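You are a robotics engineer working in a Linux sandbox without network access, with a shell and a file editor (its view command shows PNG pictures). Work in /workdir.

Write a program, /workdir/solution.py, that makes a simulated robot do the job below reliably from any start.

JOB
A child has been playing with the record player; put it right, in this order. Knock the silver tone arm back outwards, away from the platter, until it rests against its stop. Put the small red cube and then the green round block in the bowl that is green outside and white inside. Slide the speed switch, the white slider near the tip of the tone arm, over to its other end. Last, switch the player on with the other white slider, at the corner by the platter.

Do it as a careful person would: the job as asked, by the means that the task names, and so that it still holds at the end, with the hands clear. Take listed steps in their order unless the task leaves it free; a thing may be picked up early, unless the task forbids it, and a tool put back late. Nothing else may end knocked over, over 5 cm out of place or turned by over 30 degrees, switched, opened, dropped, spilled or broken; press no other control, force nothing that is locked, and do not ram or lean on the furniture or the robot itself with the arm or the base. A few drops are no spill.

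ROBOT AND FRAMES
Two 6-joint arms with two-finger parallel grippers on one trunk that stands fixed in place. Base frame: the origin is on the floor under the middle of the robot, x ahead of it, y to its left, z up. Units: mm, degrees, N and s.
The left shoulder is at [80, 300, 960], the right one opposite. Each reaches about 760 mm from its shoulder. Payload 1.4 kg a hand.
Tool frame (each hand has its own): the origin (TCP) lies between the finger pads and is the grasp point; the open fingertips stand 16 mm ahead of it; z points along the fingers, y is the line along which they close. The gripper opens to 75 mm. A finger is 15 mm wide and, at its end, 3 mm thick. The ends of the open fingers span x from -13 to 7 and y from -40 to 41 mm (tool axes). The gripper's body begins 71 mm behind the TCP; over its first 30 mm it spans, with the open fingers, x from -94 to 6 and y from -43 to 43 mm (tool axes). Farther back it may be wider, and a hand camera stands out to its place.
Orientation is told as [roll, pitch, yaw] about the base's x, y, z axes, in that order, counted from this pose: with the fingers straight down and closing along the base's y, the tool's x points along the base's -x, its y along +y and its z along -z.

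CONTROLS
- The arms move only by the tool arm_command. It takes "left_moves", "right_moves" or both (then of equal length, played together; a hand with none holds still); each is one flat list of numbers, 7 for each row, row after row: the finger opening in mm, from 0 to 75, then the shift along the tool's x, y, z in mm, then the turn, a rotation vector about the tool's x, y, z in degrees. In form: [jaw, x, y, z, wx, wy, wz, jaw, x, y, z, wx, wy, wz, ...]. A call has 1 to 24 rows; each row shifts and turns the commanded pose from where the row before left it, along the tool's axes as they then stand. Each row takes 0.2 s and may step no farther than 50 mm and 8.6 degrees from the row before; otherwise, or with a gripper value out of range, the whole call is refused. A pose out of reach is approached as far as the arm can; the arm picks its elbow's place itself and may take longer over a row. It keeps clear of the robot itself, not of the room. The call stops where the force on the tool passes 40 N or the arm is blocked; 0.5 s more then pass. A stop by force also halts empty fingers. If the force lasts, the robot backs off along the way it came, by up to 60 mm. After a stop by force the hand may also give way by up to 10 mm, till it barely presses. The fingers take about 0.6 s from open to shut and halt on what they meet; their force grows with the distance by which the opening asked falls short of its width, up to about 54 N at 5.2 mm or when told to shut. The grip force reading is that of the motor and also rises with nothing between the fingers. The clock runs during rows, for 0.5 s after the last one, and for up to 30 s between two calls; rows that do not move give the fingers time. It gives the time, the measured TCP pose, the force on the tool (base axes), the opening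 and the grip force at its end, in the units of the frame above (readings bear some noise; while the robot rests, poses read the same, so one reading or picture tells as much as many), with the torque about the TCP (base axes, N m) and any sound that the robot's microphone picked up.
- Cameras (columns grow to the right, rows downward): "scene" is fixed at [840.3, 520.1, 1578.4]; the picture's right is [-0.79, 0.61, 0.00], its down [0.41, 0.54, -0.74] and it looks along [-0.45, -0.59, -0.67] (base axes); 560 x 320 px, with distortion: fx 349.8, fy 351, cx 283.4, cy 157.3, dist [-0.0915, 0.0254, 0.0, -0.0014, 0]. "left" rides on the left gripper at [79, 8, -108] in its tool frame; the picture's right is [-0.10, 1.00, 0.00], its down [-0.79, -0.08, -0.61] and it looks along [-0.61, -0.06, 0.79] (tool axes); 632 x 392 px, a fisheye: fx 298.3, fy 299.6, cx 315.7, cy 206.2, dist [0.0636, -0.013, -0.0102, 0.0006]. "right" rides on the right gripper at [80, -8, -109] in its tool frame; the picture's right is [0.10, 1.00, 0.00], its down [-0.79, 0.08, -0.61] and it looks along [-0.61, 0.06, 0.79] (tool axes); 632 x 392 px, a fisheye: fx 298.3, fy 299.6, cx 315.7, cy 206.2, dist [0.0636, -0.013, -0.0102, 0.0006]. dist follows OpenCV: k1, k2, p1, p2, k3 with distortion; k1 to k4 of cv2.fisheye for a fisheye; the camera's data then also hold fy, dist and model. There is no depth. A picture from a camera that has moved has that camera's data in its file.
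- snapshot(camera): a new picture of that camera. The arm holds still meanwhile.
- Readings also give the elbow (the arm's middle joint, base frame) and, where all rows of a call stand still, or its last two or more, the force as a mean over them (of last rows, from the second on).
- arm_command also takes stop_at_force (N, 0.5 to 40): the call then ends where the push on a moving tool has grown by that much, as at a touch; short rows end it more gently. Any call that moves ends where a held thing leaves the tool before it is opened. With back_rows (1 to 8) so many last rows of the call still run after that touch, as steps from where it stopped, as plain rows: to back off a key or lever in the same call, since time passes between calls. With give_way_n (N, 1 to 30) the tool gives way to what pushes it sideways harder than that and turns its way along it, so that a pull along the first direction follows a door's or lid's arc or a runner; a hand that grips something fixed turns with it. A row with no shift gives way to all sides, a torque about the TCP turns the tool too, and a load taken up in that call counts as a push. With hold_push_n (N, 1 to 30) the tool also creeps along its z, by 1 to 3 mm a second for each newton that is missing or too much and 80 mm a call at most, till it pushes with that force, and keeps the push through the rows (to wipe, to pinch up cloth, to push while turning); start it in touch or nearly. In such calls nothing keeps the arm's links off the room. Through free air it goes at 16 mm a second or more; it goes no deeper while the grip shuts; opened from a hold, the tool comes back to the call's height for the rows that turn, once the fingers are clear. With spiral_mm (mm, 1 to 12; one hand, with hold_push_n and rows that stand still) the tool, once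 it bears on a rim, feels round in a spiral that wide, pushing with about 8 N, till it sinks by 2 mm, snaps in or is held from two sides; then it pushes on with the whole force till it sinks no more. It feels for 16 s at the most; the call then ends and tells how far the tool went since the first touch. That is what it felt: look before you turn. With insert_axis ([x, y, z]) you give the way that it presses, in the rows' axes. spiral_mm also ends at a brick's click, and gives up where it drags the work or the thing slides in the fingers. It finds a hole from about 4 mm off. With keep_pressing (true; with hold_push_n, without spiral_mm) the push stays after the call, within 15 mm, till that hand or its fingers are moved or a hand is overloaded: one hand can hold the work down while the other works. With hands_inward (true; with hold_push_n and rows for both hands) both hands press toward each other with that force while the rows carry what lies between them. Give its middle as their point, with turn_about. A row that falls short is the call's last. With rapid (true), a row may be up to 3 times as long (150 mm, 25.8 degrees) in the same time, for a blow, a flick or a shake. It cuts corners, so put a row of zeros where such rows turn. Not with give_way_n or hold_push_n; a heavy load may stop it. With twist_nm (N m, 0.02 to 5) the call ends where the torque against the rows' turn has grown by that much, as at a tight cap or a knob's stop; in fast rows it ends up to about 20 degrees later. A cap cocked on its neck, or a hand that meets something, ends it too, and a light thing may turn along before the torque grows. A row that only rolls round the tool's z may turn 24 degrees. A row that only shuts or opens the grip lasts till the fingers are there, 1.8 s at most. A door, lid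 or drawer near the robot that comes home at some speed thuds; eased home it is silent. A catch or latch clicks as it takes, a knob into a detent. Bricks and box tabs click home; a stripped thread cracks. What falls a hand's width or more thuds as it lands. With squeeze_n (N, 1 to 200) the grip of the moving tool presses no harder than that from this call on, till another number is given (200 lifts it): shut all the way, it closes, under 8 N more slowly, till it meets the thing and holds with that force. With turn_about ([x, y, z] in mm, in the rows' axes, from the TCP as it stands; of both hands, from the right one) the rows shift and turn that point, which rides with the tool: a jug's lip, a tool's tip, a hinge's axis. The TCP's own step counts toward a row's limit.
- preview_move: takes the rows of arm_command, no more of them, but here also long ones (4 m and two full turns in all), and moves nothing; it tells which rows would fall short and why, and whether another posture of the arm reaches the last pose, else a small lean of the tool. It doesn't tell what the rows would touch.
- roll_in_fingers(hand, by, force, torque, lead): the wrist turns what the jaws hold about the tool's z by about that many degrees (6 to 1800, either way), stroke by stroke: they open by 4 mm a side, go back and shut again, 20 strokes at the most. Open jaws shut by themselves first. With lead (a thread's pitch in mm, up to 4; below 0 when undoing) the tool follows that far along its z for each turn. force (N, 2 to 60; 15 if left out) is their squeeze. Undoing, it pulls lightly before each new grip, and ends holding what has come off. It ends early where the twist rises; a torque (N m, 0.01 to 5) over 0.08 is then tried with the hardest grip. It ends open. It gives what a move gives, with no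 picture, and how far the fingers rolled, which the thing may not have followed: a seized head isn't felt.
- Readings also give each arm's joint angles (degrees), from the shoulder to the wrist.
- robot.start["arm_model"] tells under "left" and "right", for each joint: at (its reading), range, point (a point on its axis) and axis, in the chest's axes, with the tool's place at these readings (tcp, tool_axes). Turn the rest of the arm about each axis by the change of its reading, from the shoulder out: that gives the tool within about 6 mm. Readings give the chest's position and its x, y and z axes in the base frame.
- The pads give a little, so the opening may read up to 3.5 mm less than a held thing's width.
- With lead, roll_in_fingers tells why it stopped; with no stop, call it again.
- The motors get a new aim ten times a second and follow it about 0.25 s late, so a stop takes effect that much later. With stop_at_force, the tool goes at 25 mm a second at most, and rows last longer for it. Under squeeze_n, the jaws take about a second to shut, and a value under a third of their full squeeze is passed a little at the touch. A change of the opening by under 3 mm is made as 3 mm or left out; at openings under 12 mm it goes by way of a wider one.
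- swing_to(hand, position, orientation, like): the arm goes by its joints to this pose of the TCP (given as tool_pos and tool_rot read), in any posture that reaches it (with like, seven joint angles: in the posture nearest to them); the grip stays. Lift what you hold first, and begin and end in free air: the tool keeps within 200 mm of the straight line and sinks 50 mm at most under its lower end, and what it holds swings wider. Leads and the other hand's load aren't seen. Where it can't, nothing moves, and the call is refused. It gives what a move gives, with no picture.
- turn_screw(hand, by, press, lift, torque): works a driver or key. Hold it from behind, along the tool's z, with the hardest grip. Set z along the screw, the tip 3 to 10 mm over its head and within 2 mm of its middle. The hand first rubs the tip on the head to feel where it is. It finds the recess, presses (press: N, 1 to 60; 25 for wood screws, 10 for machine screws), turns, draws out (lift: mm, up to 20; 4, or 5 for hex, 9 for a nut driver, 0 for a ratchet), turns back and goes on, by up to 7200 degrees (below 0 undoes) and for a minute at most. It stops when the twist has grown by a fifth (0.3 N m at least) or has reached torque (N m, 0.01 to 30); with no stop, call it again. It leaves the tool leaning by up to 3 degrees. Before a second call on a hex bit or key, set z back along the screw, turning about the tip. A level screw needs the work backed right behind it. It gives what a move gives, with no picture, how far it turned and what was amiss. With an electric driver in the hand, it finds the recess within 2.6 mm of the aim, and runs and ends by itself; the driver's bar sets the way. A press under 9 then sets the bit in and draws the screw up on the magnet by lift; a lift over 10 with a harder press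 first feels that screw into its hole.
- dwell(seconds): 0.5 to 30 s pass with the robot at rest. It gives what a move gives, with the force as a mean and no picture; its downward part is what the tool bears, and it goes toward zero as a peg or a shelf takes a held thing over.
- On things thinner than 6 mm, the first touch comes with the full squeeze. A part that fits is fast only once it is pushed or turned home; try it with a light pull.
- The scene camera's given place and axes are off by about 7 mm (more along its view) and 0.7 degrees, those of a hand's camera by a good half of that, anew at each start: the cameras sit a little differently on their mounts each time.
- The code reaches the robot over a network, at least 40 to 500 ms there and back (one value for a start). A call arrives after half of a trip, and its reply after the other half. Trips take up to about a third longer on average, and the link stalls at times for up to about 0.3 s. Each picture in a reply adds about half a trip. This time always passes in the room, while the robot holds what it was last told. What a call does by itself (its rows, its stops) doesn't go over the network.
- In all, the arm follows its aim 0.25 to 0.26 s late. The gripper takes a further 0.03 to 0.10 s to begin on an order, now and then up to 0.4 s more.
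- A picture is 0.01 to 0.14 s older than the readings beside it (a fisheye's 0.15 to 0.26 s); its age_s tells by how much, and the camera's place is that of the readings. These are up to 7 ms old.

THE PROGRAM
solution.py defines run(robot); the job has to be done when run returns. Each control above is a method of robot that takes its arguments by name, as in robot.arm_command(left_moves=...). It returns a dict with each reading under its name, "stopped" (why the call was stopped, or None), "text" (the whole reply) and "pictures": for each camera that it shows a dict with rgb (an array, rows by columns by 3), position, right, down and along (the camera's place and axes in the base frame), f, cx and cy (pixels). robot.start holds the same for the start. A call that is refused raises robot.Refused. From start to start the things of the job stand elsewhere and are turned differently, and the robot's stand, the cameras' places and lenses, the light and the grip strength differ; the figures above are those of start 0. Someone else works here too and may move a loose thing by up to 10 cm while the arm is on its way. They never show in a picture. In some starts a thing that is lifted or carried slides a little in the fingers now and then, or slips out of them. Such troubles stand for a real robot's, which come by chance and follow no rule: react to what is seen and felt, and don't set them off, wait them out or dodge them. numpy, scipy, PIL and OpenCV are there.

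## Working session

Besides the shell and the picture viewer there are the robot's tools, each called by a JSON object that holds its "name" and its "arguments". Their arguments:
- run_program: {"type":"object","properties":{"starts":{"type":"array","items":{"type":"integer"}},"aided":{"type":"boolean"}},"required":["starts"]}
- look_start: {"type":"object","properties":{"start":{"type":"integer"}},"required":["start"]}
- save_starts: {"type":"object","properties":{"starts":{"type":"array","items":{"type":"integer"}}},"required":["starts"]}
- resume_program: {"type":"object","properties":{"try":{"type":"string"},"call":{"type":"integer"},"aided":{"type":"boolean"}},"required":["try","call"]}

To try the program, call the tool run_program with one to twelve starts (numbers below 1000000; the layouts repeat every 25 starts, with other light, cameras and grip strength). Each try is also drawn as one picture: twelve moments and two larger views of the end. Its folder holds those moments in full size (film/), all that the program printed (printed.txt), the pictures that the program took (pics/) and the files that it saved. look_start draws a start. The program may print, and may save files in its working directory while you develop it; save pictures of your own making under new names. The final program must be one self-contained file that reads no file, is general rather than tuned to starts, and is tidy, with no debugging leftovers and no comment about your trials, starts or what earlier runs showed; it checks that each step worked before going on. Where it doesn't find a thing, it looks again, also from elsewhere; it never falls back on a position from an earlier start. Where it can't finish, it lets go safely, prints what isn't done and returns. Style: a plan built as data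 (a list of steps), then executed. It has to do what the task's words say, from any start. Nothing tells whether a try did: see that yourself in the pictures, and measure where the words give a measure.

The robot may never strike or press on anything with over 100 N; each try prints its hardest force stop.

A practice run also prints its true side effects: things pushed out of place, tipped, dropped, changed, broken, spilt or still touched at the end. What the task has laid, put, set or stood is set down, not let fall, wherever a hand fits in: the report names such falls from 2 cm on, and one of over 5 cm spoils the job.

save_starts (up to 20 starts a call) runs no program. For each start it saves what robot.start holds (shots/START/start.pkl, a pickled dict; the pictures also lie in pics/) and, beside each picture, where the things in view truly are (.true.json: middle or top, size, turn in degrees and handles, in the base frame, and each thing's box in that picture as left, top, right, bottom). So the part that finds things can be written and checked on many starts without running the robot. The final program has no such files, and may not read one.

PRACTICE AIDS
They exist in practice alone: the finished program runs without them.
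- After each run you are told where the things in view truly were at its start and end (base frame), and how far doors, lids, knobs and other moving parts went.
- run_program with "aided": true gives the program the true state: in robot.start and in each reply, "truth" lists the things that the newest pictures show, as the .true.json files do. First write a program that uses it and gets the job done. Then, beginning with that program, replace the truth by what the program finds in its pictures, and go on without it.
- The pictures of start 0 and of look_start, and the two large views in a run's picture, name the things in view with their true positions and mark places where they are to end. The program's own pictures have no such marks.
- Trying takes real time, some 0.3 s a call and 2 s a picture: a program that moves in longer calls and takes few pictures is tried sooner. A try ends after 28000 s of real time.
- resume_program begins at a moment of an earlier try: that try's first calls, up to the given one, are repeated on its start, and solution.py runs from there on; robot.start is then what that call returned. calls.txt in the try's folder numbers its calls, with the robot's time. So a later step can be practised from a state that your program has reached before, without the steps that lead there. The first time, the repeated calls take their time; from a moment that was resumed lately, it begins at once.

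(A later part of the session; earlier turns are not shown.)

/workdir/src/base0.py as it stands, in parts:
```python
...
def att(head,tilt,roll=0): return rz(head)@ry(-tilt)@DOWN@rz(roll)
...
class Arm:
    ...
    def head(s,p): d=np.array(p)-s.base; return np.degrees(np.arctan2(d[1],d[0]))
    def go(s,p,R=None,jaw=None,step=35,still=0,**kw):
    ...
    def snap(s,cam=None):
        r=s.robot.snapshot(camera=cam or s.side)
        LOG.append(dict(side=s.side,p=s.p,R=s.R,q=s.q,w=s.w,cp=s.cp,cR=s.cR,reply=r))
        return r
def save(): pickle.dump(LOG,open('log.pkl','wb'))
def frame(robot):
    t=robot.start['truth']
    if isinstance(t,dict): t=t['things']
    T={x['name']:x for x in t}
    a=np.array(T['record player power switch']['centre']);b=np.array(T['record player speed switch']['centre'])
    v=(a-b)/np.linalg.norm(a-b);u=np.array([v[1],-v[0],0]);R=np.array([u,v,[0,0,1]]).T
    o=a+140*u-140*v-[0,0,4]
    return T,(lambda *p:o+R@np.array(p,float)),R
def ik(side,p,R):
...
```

View /workdir/tmp/a.png

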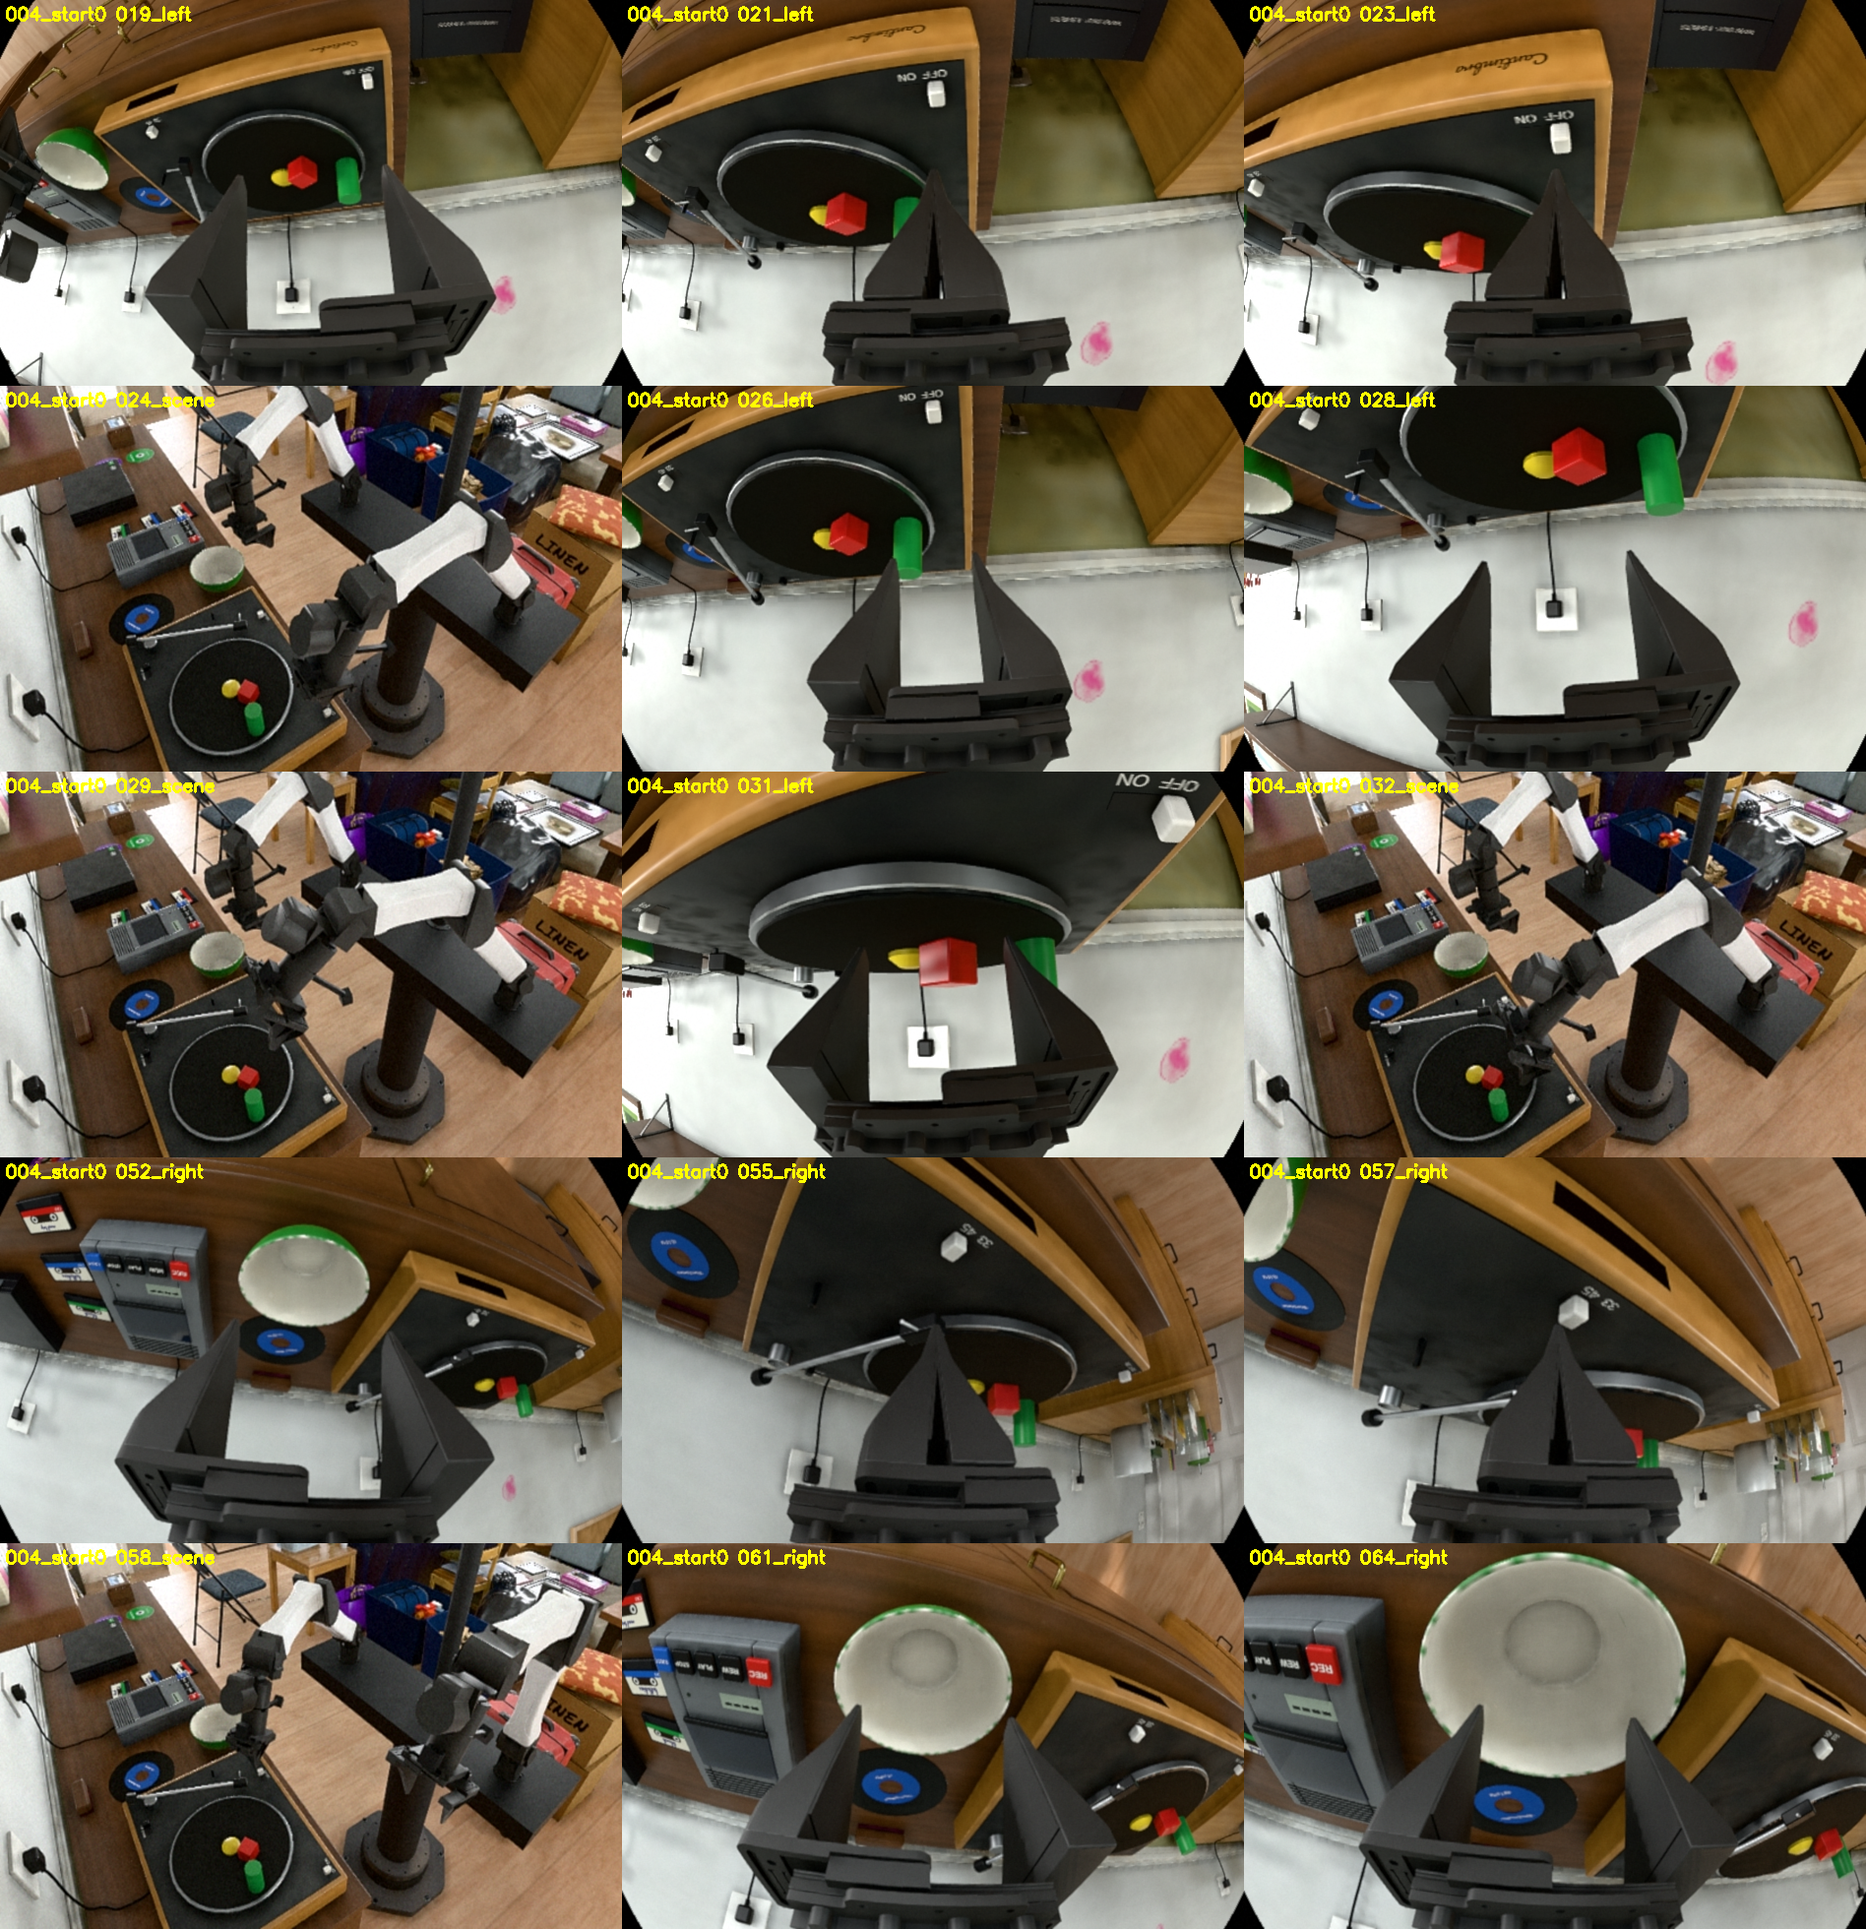

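```bash
cd /workdir; python3 -c "
import pickle,cv2,numpy as np
L=pickle.load(open('runs/004_start0/log.pkl','rb'))
print(L[2]['reply']['truth'][:3], L[2]['reply']['taken'])
ims=[cv2.resize(cv2.imread(f'runs/004_start0/pics/{n}.png')[::-1,::-1],None,fx=1.55,fy=1.55,interpolation=cv2.INTER_CUBIC) for n in ('023_left','031_left','055_right','028_left')]
ims=[(255*(i/255.)**0.6).astype(np.uint8) for i in ims]
cv2.imwrite('tmp/a.png',np.vstack([np.hstack(ims[:2]),np.hstack(ims[2:])]))
"
```

```text
[{'name': 'record player tone arm', 'centre': [728.0, -109.0, 902.0], 'handles': [[615.0, -51.0, 902.0]], 'moves': 'turns', 'axis': [0.0, 0.0, -1.0], 'pivot': [796.0, -143.0, 893.0], 'now': 22.0, 'shut_open': [0.0, 47.0]}, {'name': 'cube block', 'centre': [683.0, 102.0, 903.0], 'size': [30.0, 30.0, 30.0], 'yaw': 116.0, 'tilt': 0, 'foot_top_z': [888.0, 918.0]}, {'name': 'cereal bowl', 'centre': [552.0, -293.0, 837.0], 'size': [150.0, 148.0, 68.0], 'yaw': -48.0, 'tilt': 0, 'foot_top_z': [803.0, 871.0]}] 
```

View /workdir/tmp/a.png

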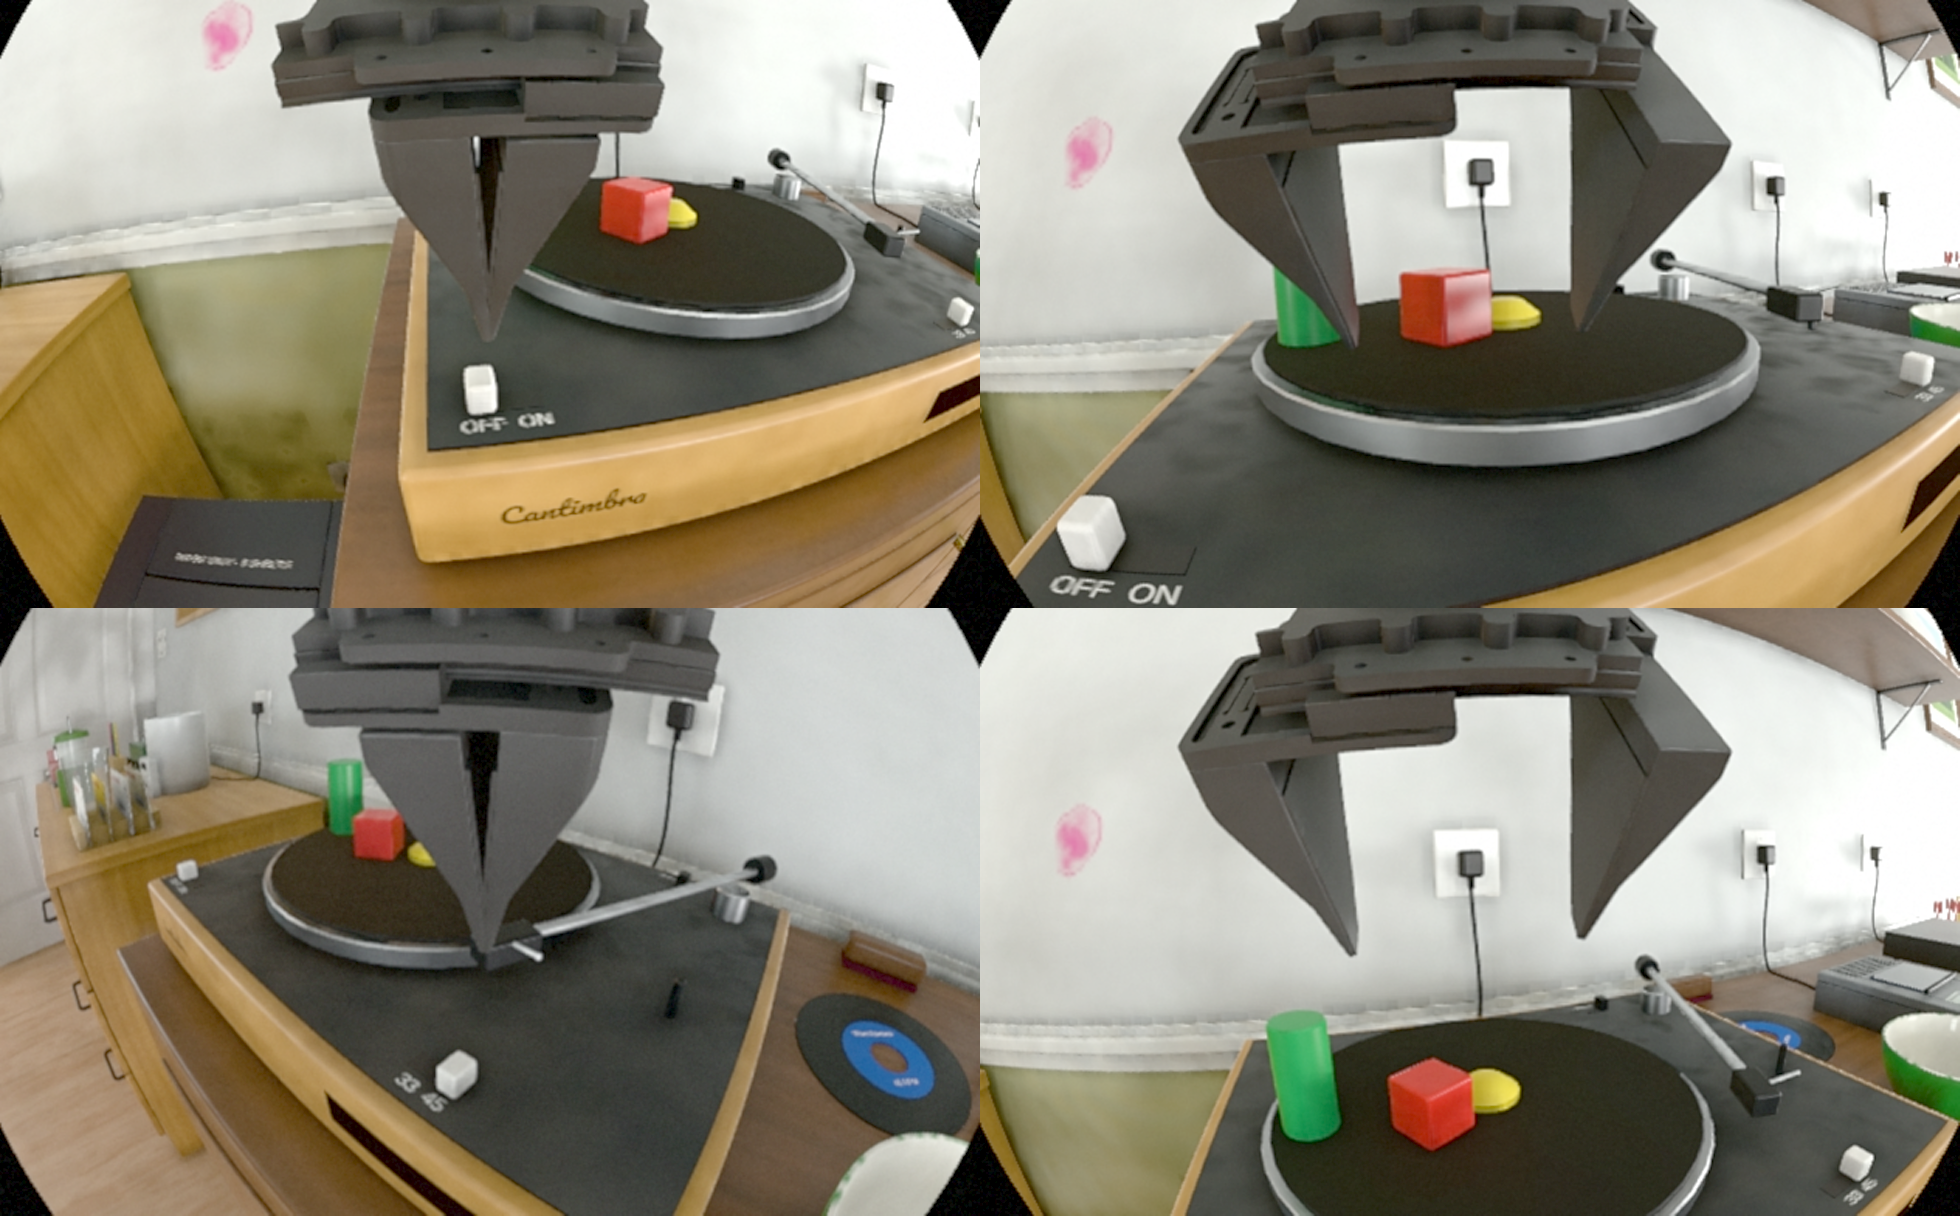

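```bash
cd /workdir; cat > tmp/cam.py <<'E'
import numpy as np, cv2, pickle
from scipy.spatial.transform import Rotation as Rot
from scipy.optimize import least_squares
np.set_printoptions(precision=1,suppress=True,linewidth=200)
def rv(R): return Rot.from_matrix(R).as_rotvec(degrees=True)
def vr(v): return Rot.from_rotvec(v,degrees=True).as_matrix()
class Cam:
    def __init__(s,pic):
        s.rgb=np.asarray(pic['rgb']);s.p=np.array(pic['position'],float)
        s.R=Rot.from_matrix(np.array([pic['right'],pic['down'],pic['along']]).T).as_matrix()
        s.f=np.array([pic['f'],pic['fy']]);s.c=np.array([pic['cx'],pic['cy']]);s.d=np.array(pic['dist']);s.fish=pic['model']=='fisheye'
    def pc(s,X):
        if s.fish:
            r=np.hypot(X[...,0],X[...,1])+1e-9;t=np.arctan2(r,X[...,2]);t2=t*t;k=s.d
            td=t*(1+t2*(k[0]+t2*(k[1]+t2*(k[2]+t2*k[3]))))
            return X[...,:2]*(td/r)[...,None]*s.f+s.c
        x=X[...,0]/X[...,2];y=X[...,1]/X[...,2];r2=x*x+y*y;k1,k2,p1,p2,k3=s.d
        g=1+r2*(k1+r2*(k2+r2*k3))
        return np.stack([x*g+2*p1*x*y+p2*(r2+2*x*x),y*g+p1*(r2+2*y*y)+2*p2*x*y],-1)*s.f+s.c
    def proj(s,P): return s.pc((np.asarray(P,float)-s.p)@s.R)
def pframe(things):
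    T={x['name']:x for x in things}
    a=np.array(T['record player power switch']['centre']);b=np.array(T['record player speed switch']['centre'])
    v=(a-b)/np.linalg.norm(a-b);u=np.array([v[1],-v[0],0]);R=np.array([u,v,[0,0,1]]).T
    return a+140*u-140*v-[0,0,4],R
def circ(r,z,c=(0,0),n=90):
    a=np.linspace(0,2*np.pi,n,endpoint=False);return np.stack([c[0]+r*np.cos(a),c[1]+r*np.sin(a),z+0*a],1)
def rect(u0,u1,v0,v1,z,n=40):
    C=np.array([[u0,v0,z],[u1,v0,z],[u1,v1,z],[u0,v1,z],[u0,v0,z]],float)
    return np.vstack([np.linspace(C[i],C[i+1],n) for i in range(4)])
E
cat > tmp/ov.py <<'E'
from cam import *
L=pickle.load(open('runs/004_start0/log.pkl','rb'))
o,RP=pframe(L[0]['reply']['truth'])
ims=[]
for i in (0,2,3,7,10,11):
    pic=list(L[i]['reply']['pictures'].values())[0];c=Cam(pic);c.p=RP.T@(c.p-o);c.R=RP.T@c.R
    im=cv2.resize(c.rgb[...,::-1],None,fx=1.5,fy=1.5);im=np.pad(im,((0,588-im.shape[0]),(0,948-im.shape[1]),(0,0)))
    for P in (rect(-162,162,-242,162,0),circ(118,12),rect(-146,-134,134,146,8,5),circ(19,15)):
        for p in c.proj(P): cv2.circle(im,tuple(int(x) for x in p*1.5),1,(255,255,0),-1)
    ims.append(im)
cv2.imwrite('tmp/a.png',np.vstack([np.hstack(ims[i:i+2]) for i in (0,2,4)]))
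E
PYTHONPATH=tmp python3 tmp/ov.py
```

```text
Traceback (most recent call last):
  File "/workdir/tmp/ov.py", line 1, in <module>
    from cam import *
  File "/workdir/tmp/cam.py", line 1, in <module>
    import numpy as np, cv2, pickle
ModuleNotFoundError: No module named 'cv2'
```

View /workdir/tmp/a.png

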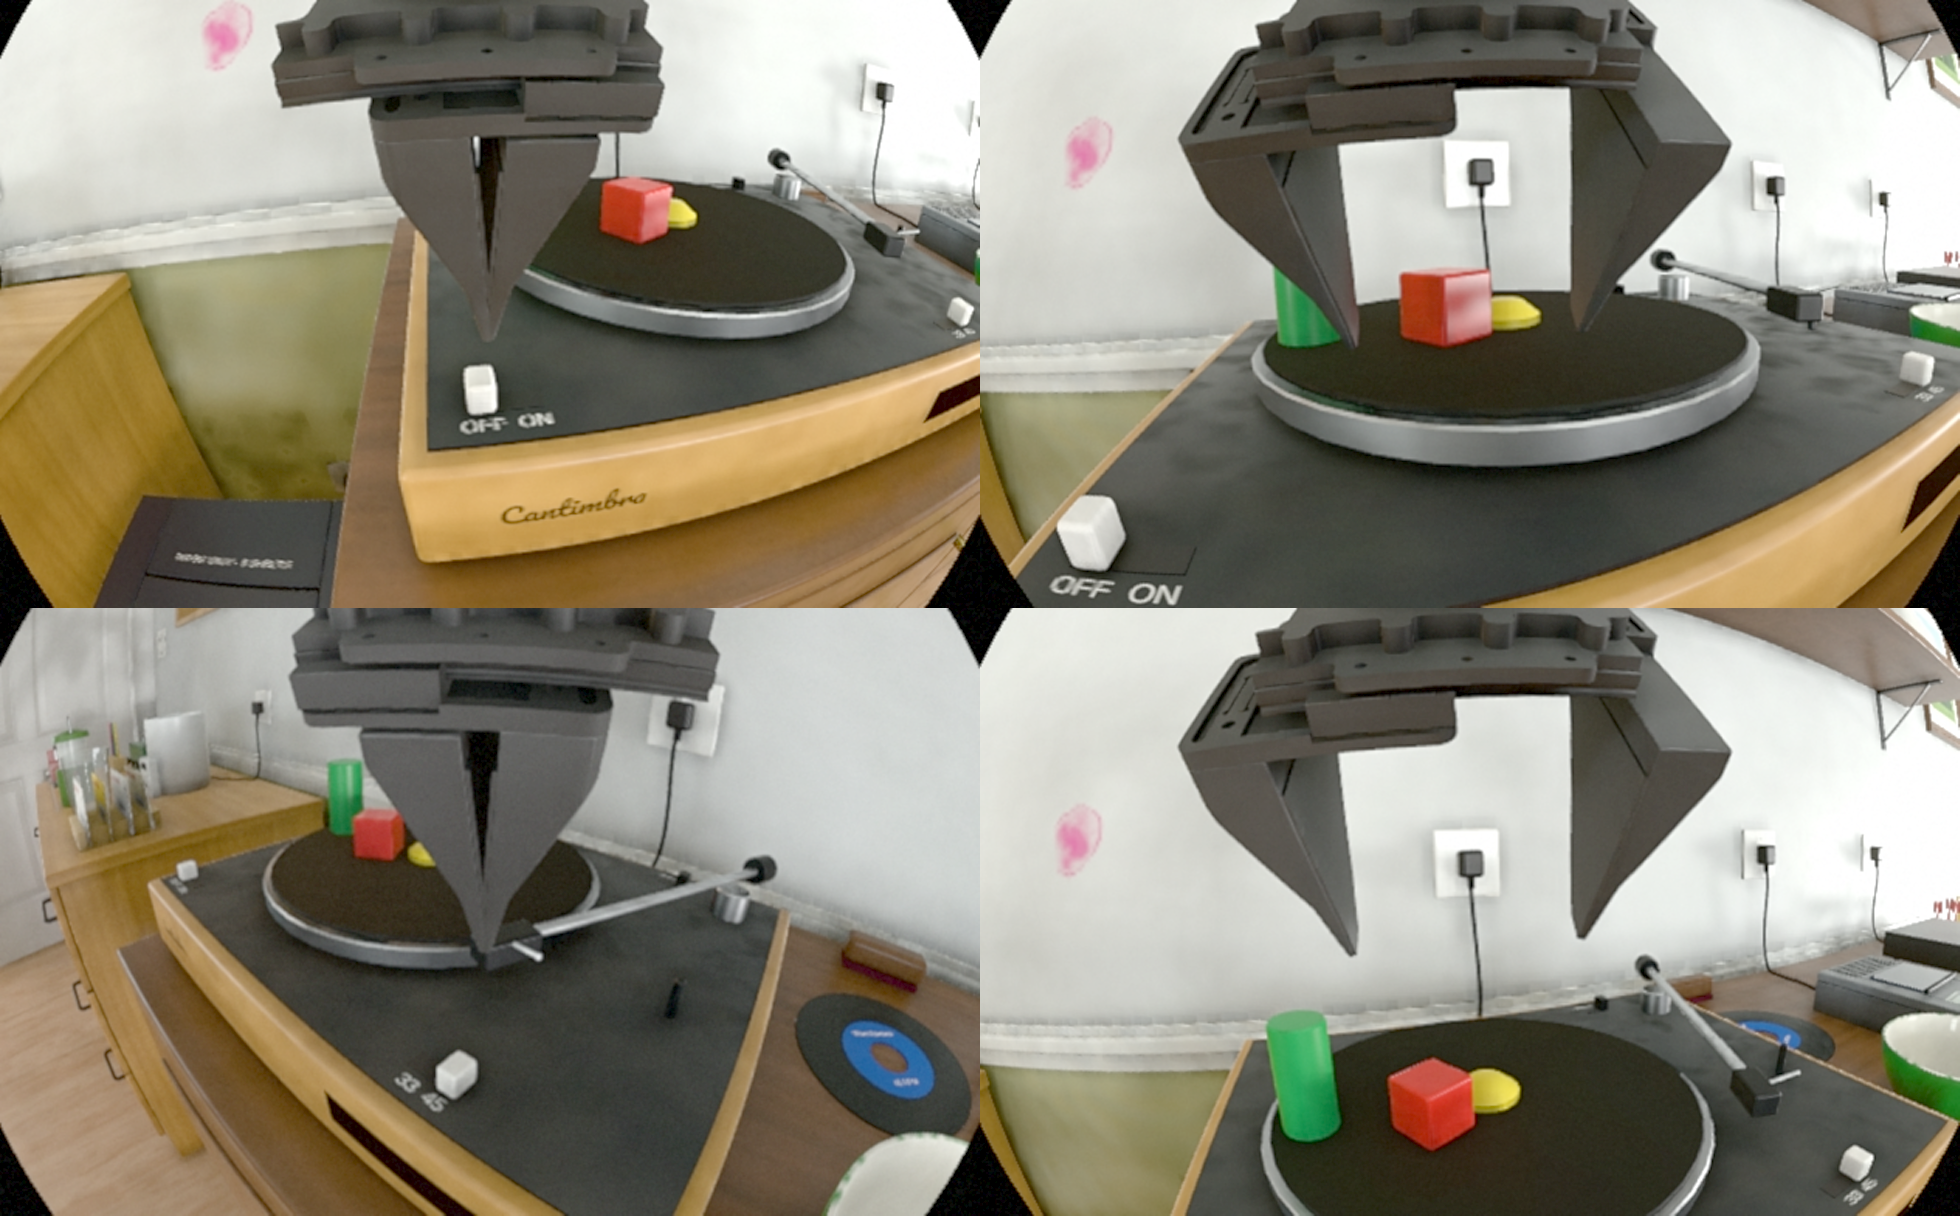

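```bash
cd /workdir; python3 tmp/ov.py
```

```text
(no output)
```

View /workdir/tmp/a.png

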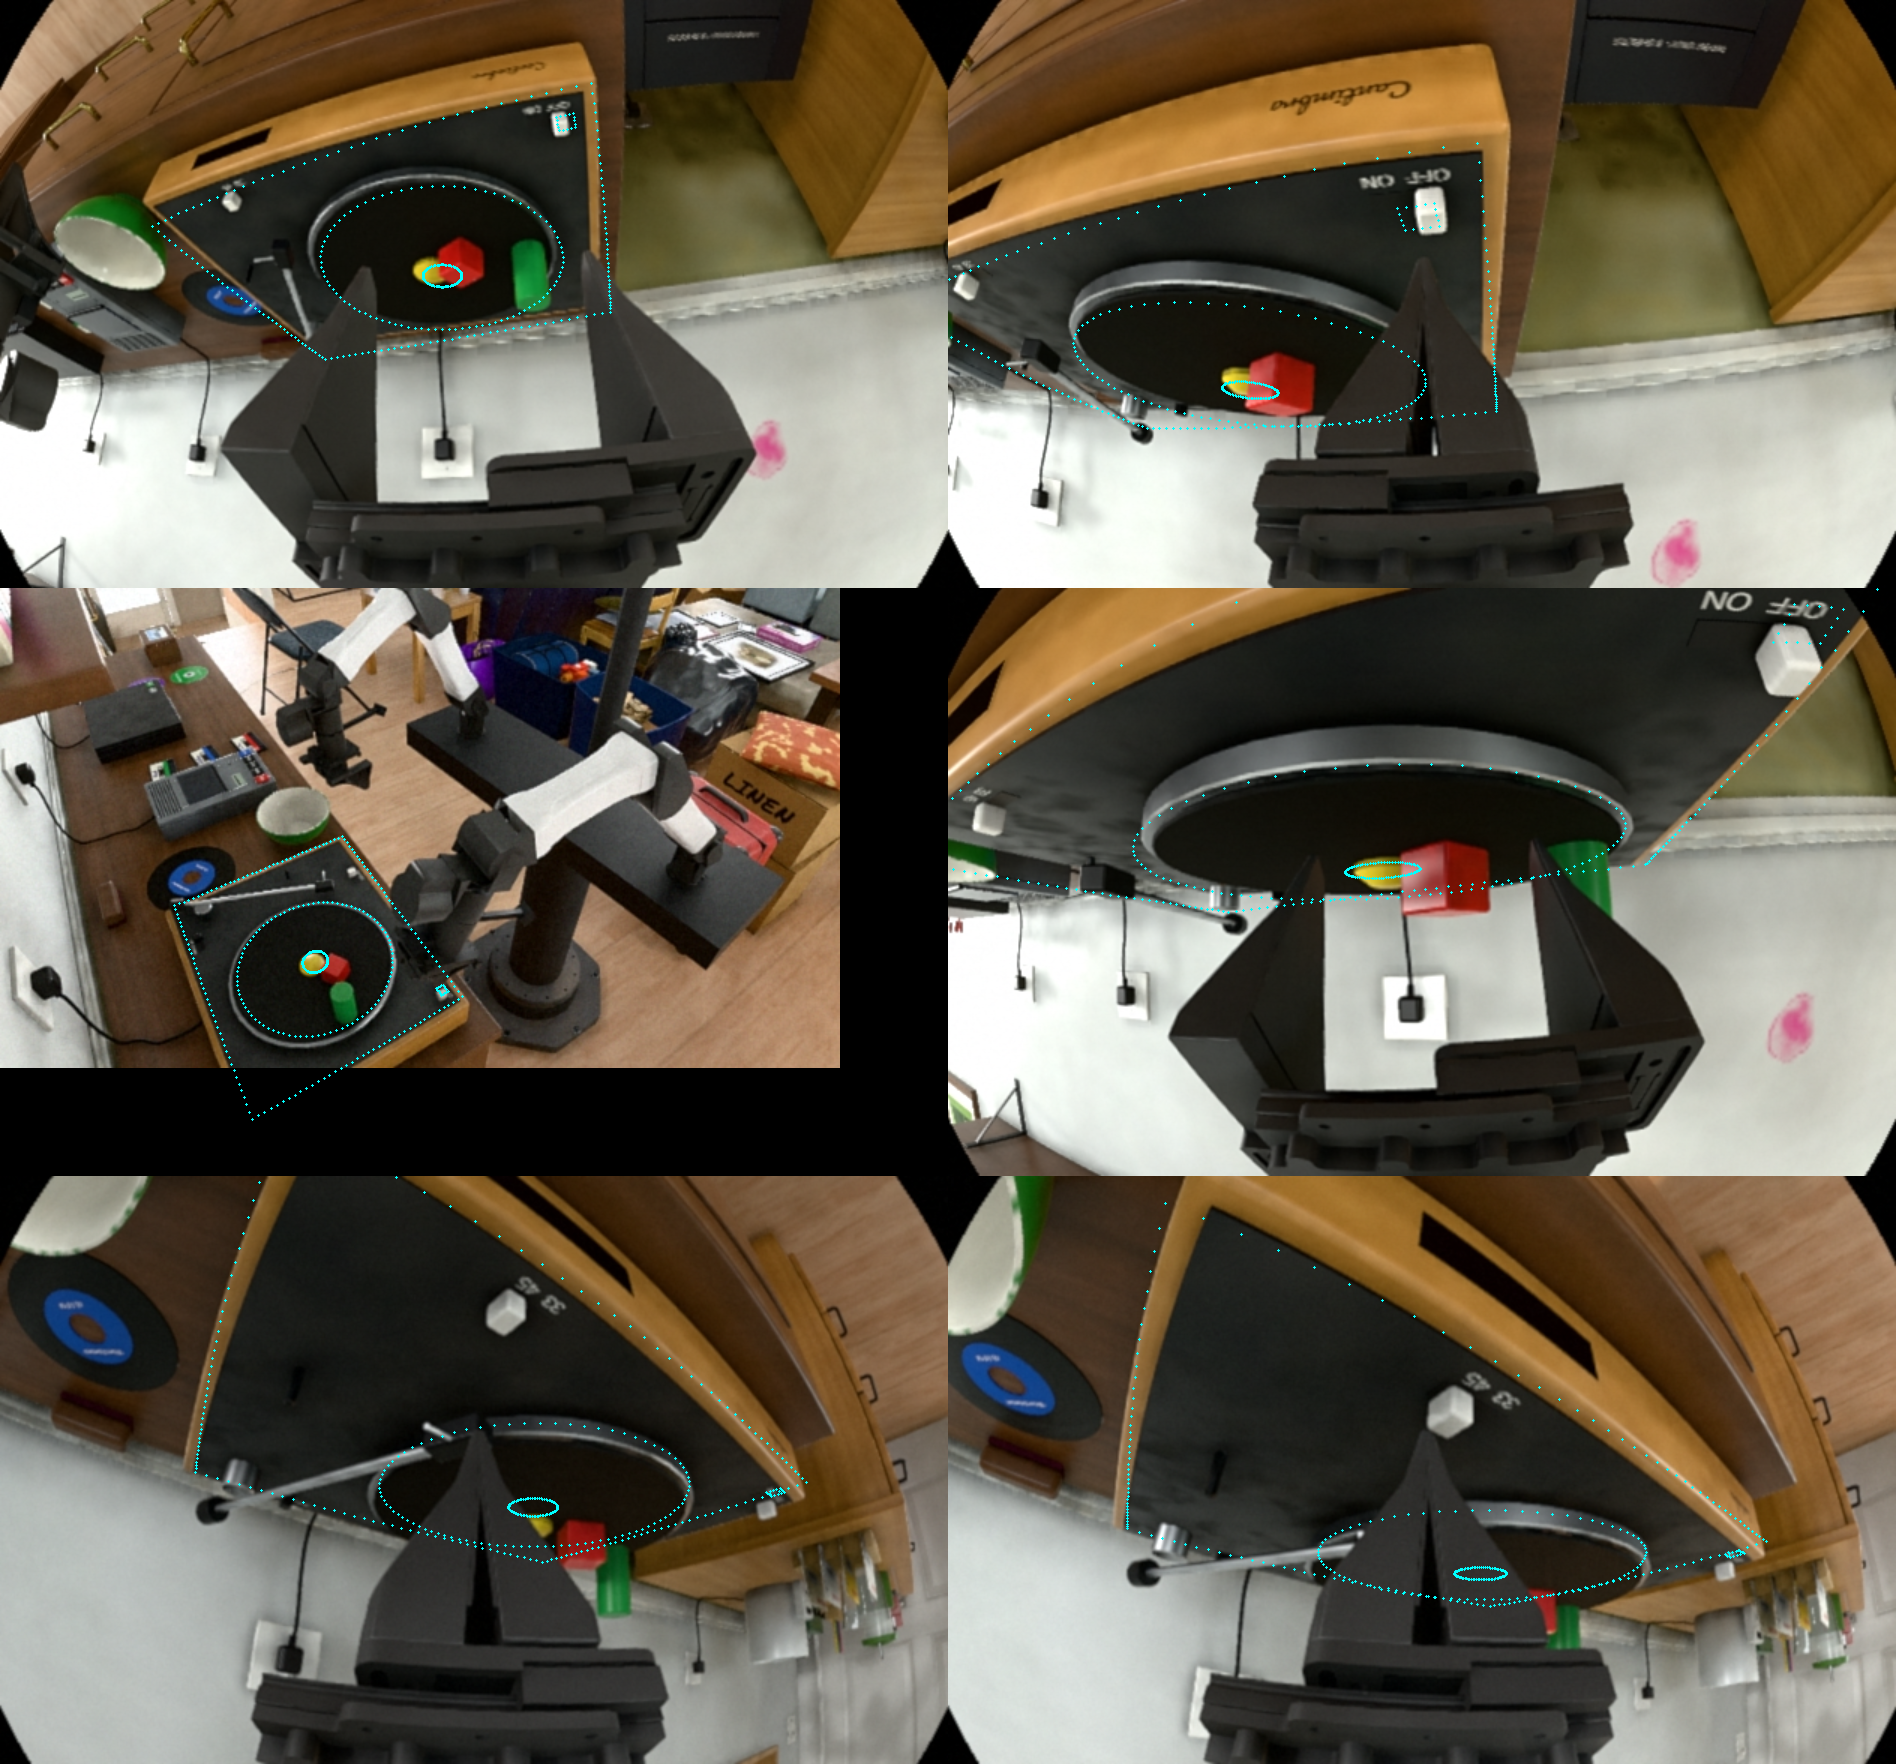

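```bash
cd /workdir; cat > src/e1.py <<'E'
def run(robot):
    T,W,RP=frame(robot)
    a=Arm(robot,'left')
    def G(p,t,tip=16,roll=0,**k):
        R=att(a.head(p),t,roll);p=p-tip*R[:,2];q,D=ik('left',p,R)
        if q is not None and q[3]<86: return a.go(p,R,**k)
        else: print('SKIP',q,D)
    def tr(cam=None):
        r=a.snap(cam);print('    truth',[(t['name'][-10:],t.get('now',t['centre'])) for t in r['truth'] if 'record pl' in t['name'] or 'block' in t['name']])
    a.go(a.cp+[0,0,90],jaw=0)
    P=lambda ang,z,r=95:W(r*np.cos(np.radians(ang)),r*np.sin(np.radians(ang)),z)
    G(P(140,80),35)
    for z in (40,25,20,16,12,8,4): G(P(140,z),35)
    tr()
    for ang in range(150,201,10): G(P(ang,4),35,step=8)
    tr()
    G(P(200,80),35);tr()
    # power switch
    G(W(-140,162,60),22);G(W(-140,162,12),22);tr();G(W(-140,162,3),22);tr()
    for v in (150,144,138,132,126,120,114): G(W(-140,v,3),22,step=4)
    tr()
    G(W(-140,150,3),22);G(W(-140,150,100),25);tr();robot.dwell(seconds=1);tr()
    G(W(-20,150,150),75,tip=0)
    for z in (100,80,70,60,50,40):
        r=G(W(-20,150,z),75,tip=0,step=5)
    tr();tr('scene')
    G(W(-20,150,150),75,tip=0)
    G(np.array([420,300,1040.]),25)
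    save()
E
cat src/base0.py src/e1.py > solution.py
```

```text
(no output)
```

{"name": "run_program", "arguments": {"starts": [8], "aided": true}}

```text
start 8: the program ran to its end; ended at 50 s after 48 calls; force stops 0; side effects: none; picture: runs/005_start8/film.png
truly, at the start (base frame, mm): record player tone arm middle [739.0, -12.0, 892.0], turned to 22.0 degrees (shut 0.0, open 47.0); cube block middle [712.0, 103.0, 894.0], turned -82.0 degrees; cereal bowl middle [570.0, -214.0, 828.0], turned -136.0 degrees; round block middle [609.0, 117.0, 909.0], turned 9.0 degrees; record player speed switch middle [558.0, 10.0, 868.0], slid to 16.0 (shut 0.0, open 16.0); record player power switch middle [551.0, 296.0, 868.0], slid to 0.0 (shut 0.0, open 16.0); cassette recorder record button middle [603.0, -363.0, 852.0], slid to -0.0 (shut 0.0, open 3.0); cassette recorder rewind button middle [604.0, -393.0, 852.0], slid to -0.0 (shut 0.0, open 3.0); cassette recorder eject button middle [606.0, -483.0, 852.0], slid to -0.0 (shut 0.0, open 3.0); record player platter middle [694.0, 159.0, 872.0], turned to -0.0 degrees (shut 0.0, open 360.0); cassette recorder middle [709.0, -421.0, 821.0], turned -89.0 degrees; cassette recorder lid middle [724.0, -420.0, 852.0], turned to 0.4 degrees (shut 0.0, open 95.0); record player middle [695.0, 119.0, 839.0], turned -89.0 degrees; cassette middle [574.0, -599.0, 798.0], turned -83.0 degrees; sideboard tape top drawer middle [680.0, -319.0, 655.0], slid to 0.0 (shut 0.0, open 350.0); cassette middle [684.0, -596.0, 798.0], turned -83.0 degrees
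truly, at the end (base frame, mm): record player tone arm middle [739.0, -12.0, 892.0], turned to 22.0 degrees (shut 0.0, open 47.0); cube block middle [665.0, 108.0, 894.0], turned -129.0 degrees; cereal bowl middle [570.0, -214.0, 828.0], turned -136.0 degrees; round block middle [605.0, 192.0, 909.0], turned -37.0 degrees; record player speed switch middle [558.0, 10.0, 868.0], slid to 16.0 (shut 0.0, open 16.0); record player power switch middle [551.0, 283.0, 868.0], slid to 12.2 (shut 0.0, open 16.0); cassette recorder eject button middle [606.0, -483.0, 852.0], slid to -0.0 (shut 0.0, open 3.0); cassette recorder middle [709.0, -421.0, 821.0], turned -89.0 degrees; cassette middle [574.0, -599.0, 798.0], turned -83.0 degrees; record player platter middle [694.0, 159.0, 872.0], turned to 5086.7 degrees (shut 0.0, open 360.0); sideboard tape top drawer middle [680.0, -319.0, 655.0], slid to 0.0 (shut 0.0, open 350.0); record player middle [695.0, 119.0, 839.0], turned -89.0 degrees; cassette middle [684.0, -596.0, 798.0], turned -83.0 degrees; vinyl record middle [814.0, -208.0, 795.0], turned -59.0 degrees
truly, parts that move: record player tone arm turns from 0 (shut) to 47 (open) degrees: 22 at the start, 22 to 22 on the way, 22 at the end; record player speed switch slides from 0 (shut) to 16 (open) mm: 16 at the start, 16 to 16 on the way, 16 at the end; record player power switch slides from 0 (shut) to 16 (open) mm: 0 at the start, 0 to 12.2 on the way, 12.2 at the end; cassette recorder record button slides from 0 (shut) to 3 (open) mm: -0 at the start, -0 to -0 on the way, -0 at the end; cassette recorder rewind button slides from 0 (shut) to 3 (open) mm: -0 at the start, -0 to -0 on the way, -0 at the end; cassette recorder eject button slides from 0 (shut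) to 3 (open) mm: -0 at the start, -0 to -0 on the way, -0 at the end; record player platter turns from 0 (shut) to 360 (open) degrees: -0 at the start, -57.9 to 5086.7 on the way, 5086.7 at the end; cassette recorder lid turns from 0 (shut) to 95 (open) degrees: 0.4 at the start, 0.4 to 0.4 on the way, 0.4 at the end
94.0]), ('ound block', [730.0, 71.0, 909.0]), ('eed switch', 16.0), ('wer switch', 12.2), ('er platter', 634.4), ('ord player', [695.0, 119.0, 839.0]), (' cue lever', 0.0)]
    truth [('r tone arm', 22.0), ('cube block', [662.0, 110.0, 894.0]), ('ound block', [608.0, 198.0, 909.0]), ('eed switch', 16.0), ('wer switch', 12.2), ('er platter', 1130.3), ('ord player', [695.0, 119.0, 839.0]), (' cue lever', 0.0)]
left t 37.3 cmd [ 670.7  308.9 1014. ] err [-0.5 -2.7 10. ] rot [-0.1 -0.8 -0.1] F [-2.7 -1.7  1.6] w 0.0 q [ -0.6  28.2   0.   91.  -15.   90.1   0.1] stop None []
left t 39.9 cmd [670.7 308.9 964. ] err [ 1.2 -2.   7.8] rot [-0.1 -0.6 -0.1] F [ 0.7 -1.2  3.1] w 0.0 q [ -0.6  32.6   0.   96.5 -24.8  90.    0.1] stop None []
left t 41.4 cmd [670.7 308.9 944. ] err [ 1.8 -1.8  7.7] rot [-0.1 -0.6 -0.1] F [-0.4  0.   2.6] w 0.0 q [ -0.7  34.7   0.   98.1 -28.5  90.    0.1] stop None []
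left t 42.4 cmd [670.7 308.9 934. ] err [ 1.9 -1.4  8.6] rot [-0.1 -0.5 -0.1] F [ 0.4 -0.1  1.3] w 0.0 q [ -0.7  35.8   0.   98.8 -30.   90.    0.1] stop None []
left t 43.4 cmd [670.7 308.9 924. ] err [ 1.4 -1.4  8.7] rot [-0.1 -0.6 -0.1] F [0.  0.  2.3] w 0.0 q [ -0.7  36.8   0.   99.7 -32.1  90.    0.1] stop None []
left t 44.5 cmd [670.7 308.9 914. ] err [ 1.3 -1.5 16.5] rot [-0.1 -0.7 -0.1] F [-2.3 -0.9  5.9] w 0.0 q [ -0.7  37.1   0.   99.9 -32.7  90.    0.1] stop None []
left t 45.5 cmd [670.7 308.9 904. ] err [ 1.4 -1.7 25.8] rot [-0.  -0.8 -0.1] F [-6.8  0.1 11.1] w 0.0 q [ -0.7  37.2   0.  100.  -32.9  90.    0.1] stop None []
    truth [('r tone arm', 22.0), ('cube block', [668.0, 106.0, 894.0]), ('ound block', [604.0, 188.0, 909.0]), ('eed switch', 16.0), ('wer switch', 12.2), ('er platter', 4003.8), ('ord player', [695.0, 119.0, 839.0]), (' cue lever', -0.0), ('layer cord', [969.0, 96.0, 849.0]), ('layer plug', [1018.0, 88.0, 994.0])]
    truth [('r tone arm', 22.0), ('cube block', [636.0, 152.0, 894.0]), ('ound block', [668.0, 250.0, 909.0]), ('eed switch', 16.0), ('wer switch', 12.2), ('er platter', 4060.1), ('ord player', [695.0, 119.0, 839.0]), (' cue lever', -0.0), ('layer cord', [969.0, 96.0, 849.0]), ('layer plug', [1018.0, 88.0, 994.0])]
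left t 47.4 cmd [ 670.7  308.9 1014. ] err [ 0.7 -1.7 -8.1] rot [-0.1  0.4 -0.1] F [-1.5  0.1 -1.8] w 0.0 q [ -0.7  29.8   0.   91.7 -16.2  90.    0.1] stop None []
left t 49.6 cmd [ 413.2  300.  1054.5] err [ 1.3  3.4 -4.6] rot [0.1 0.4 0.1] F [ 2.7  0.4 -0.4] w 0.0 q [-0.5  6.7  0.  82.3 66.5 90.  -0.3] stop None []
```

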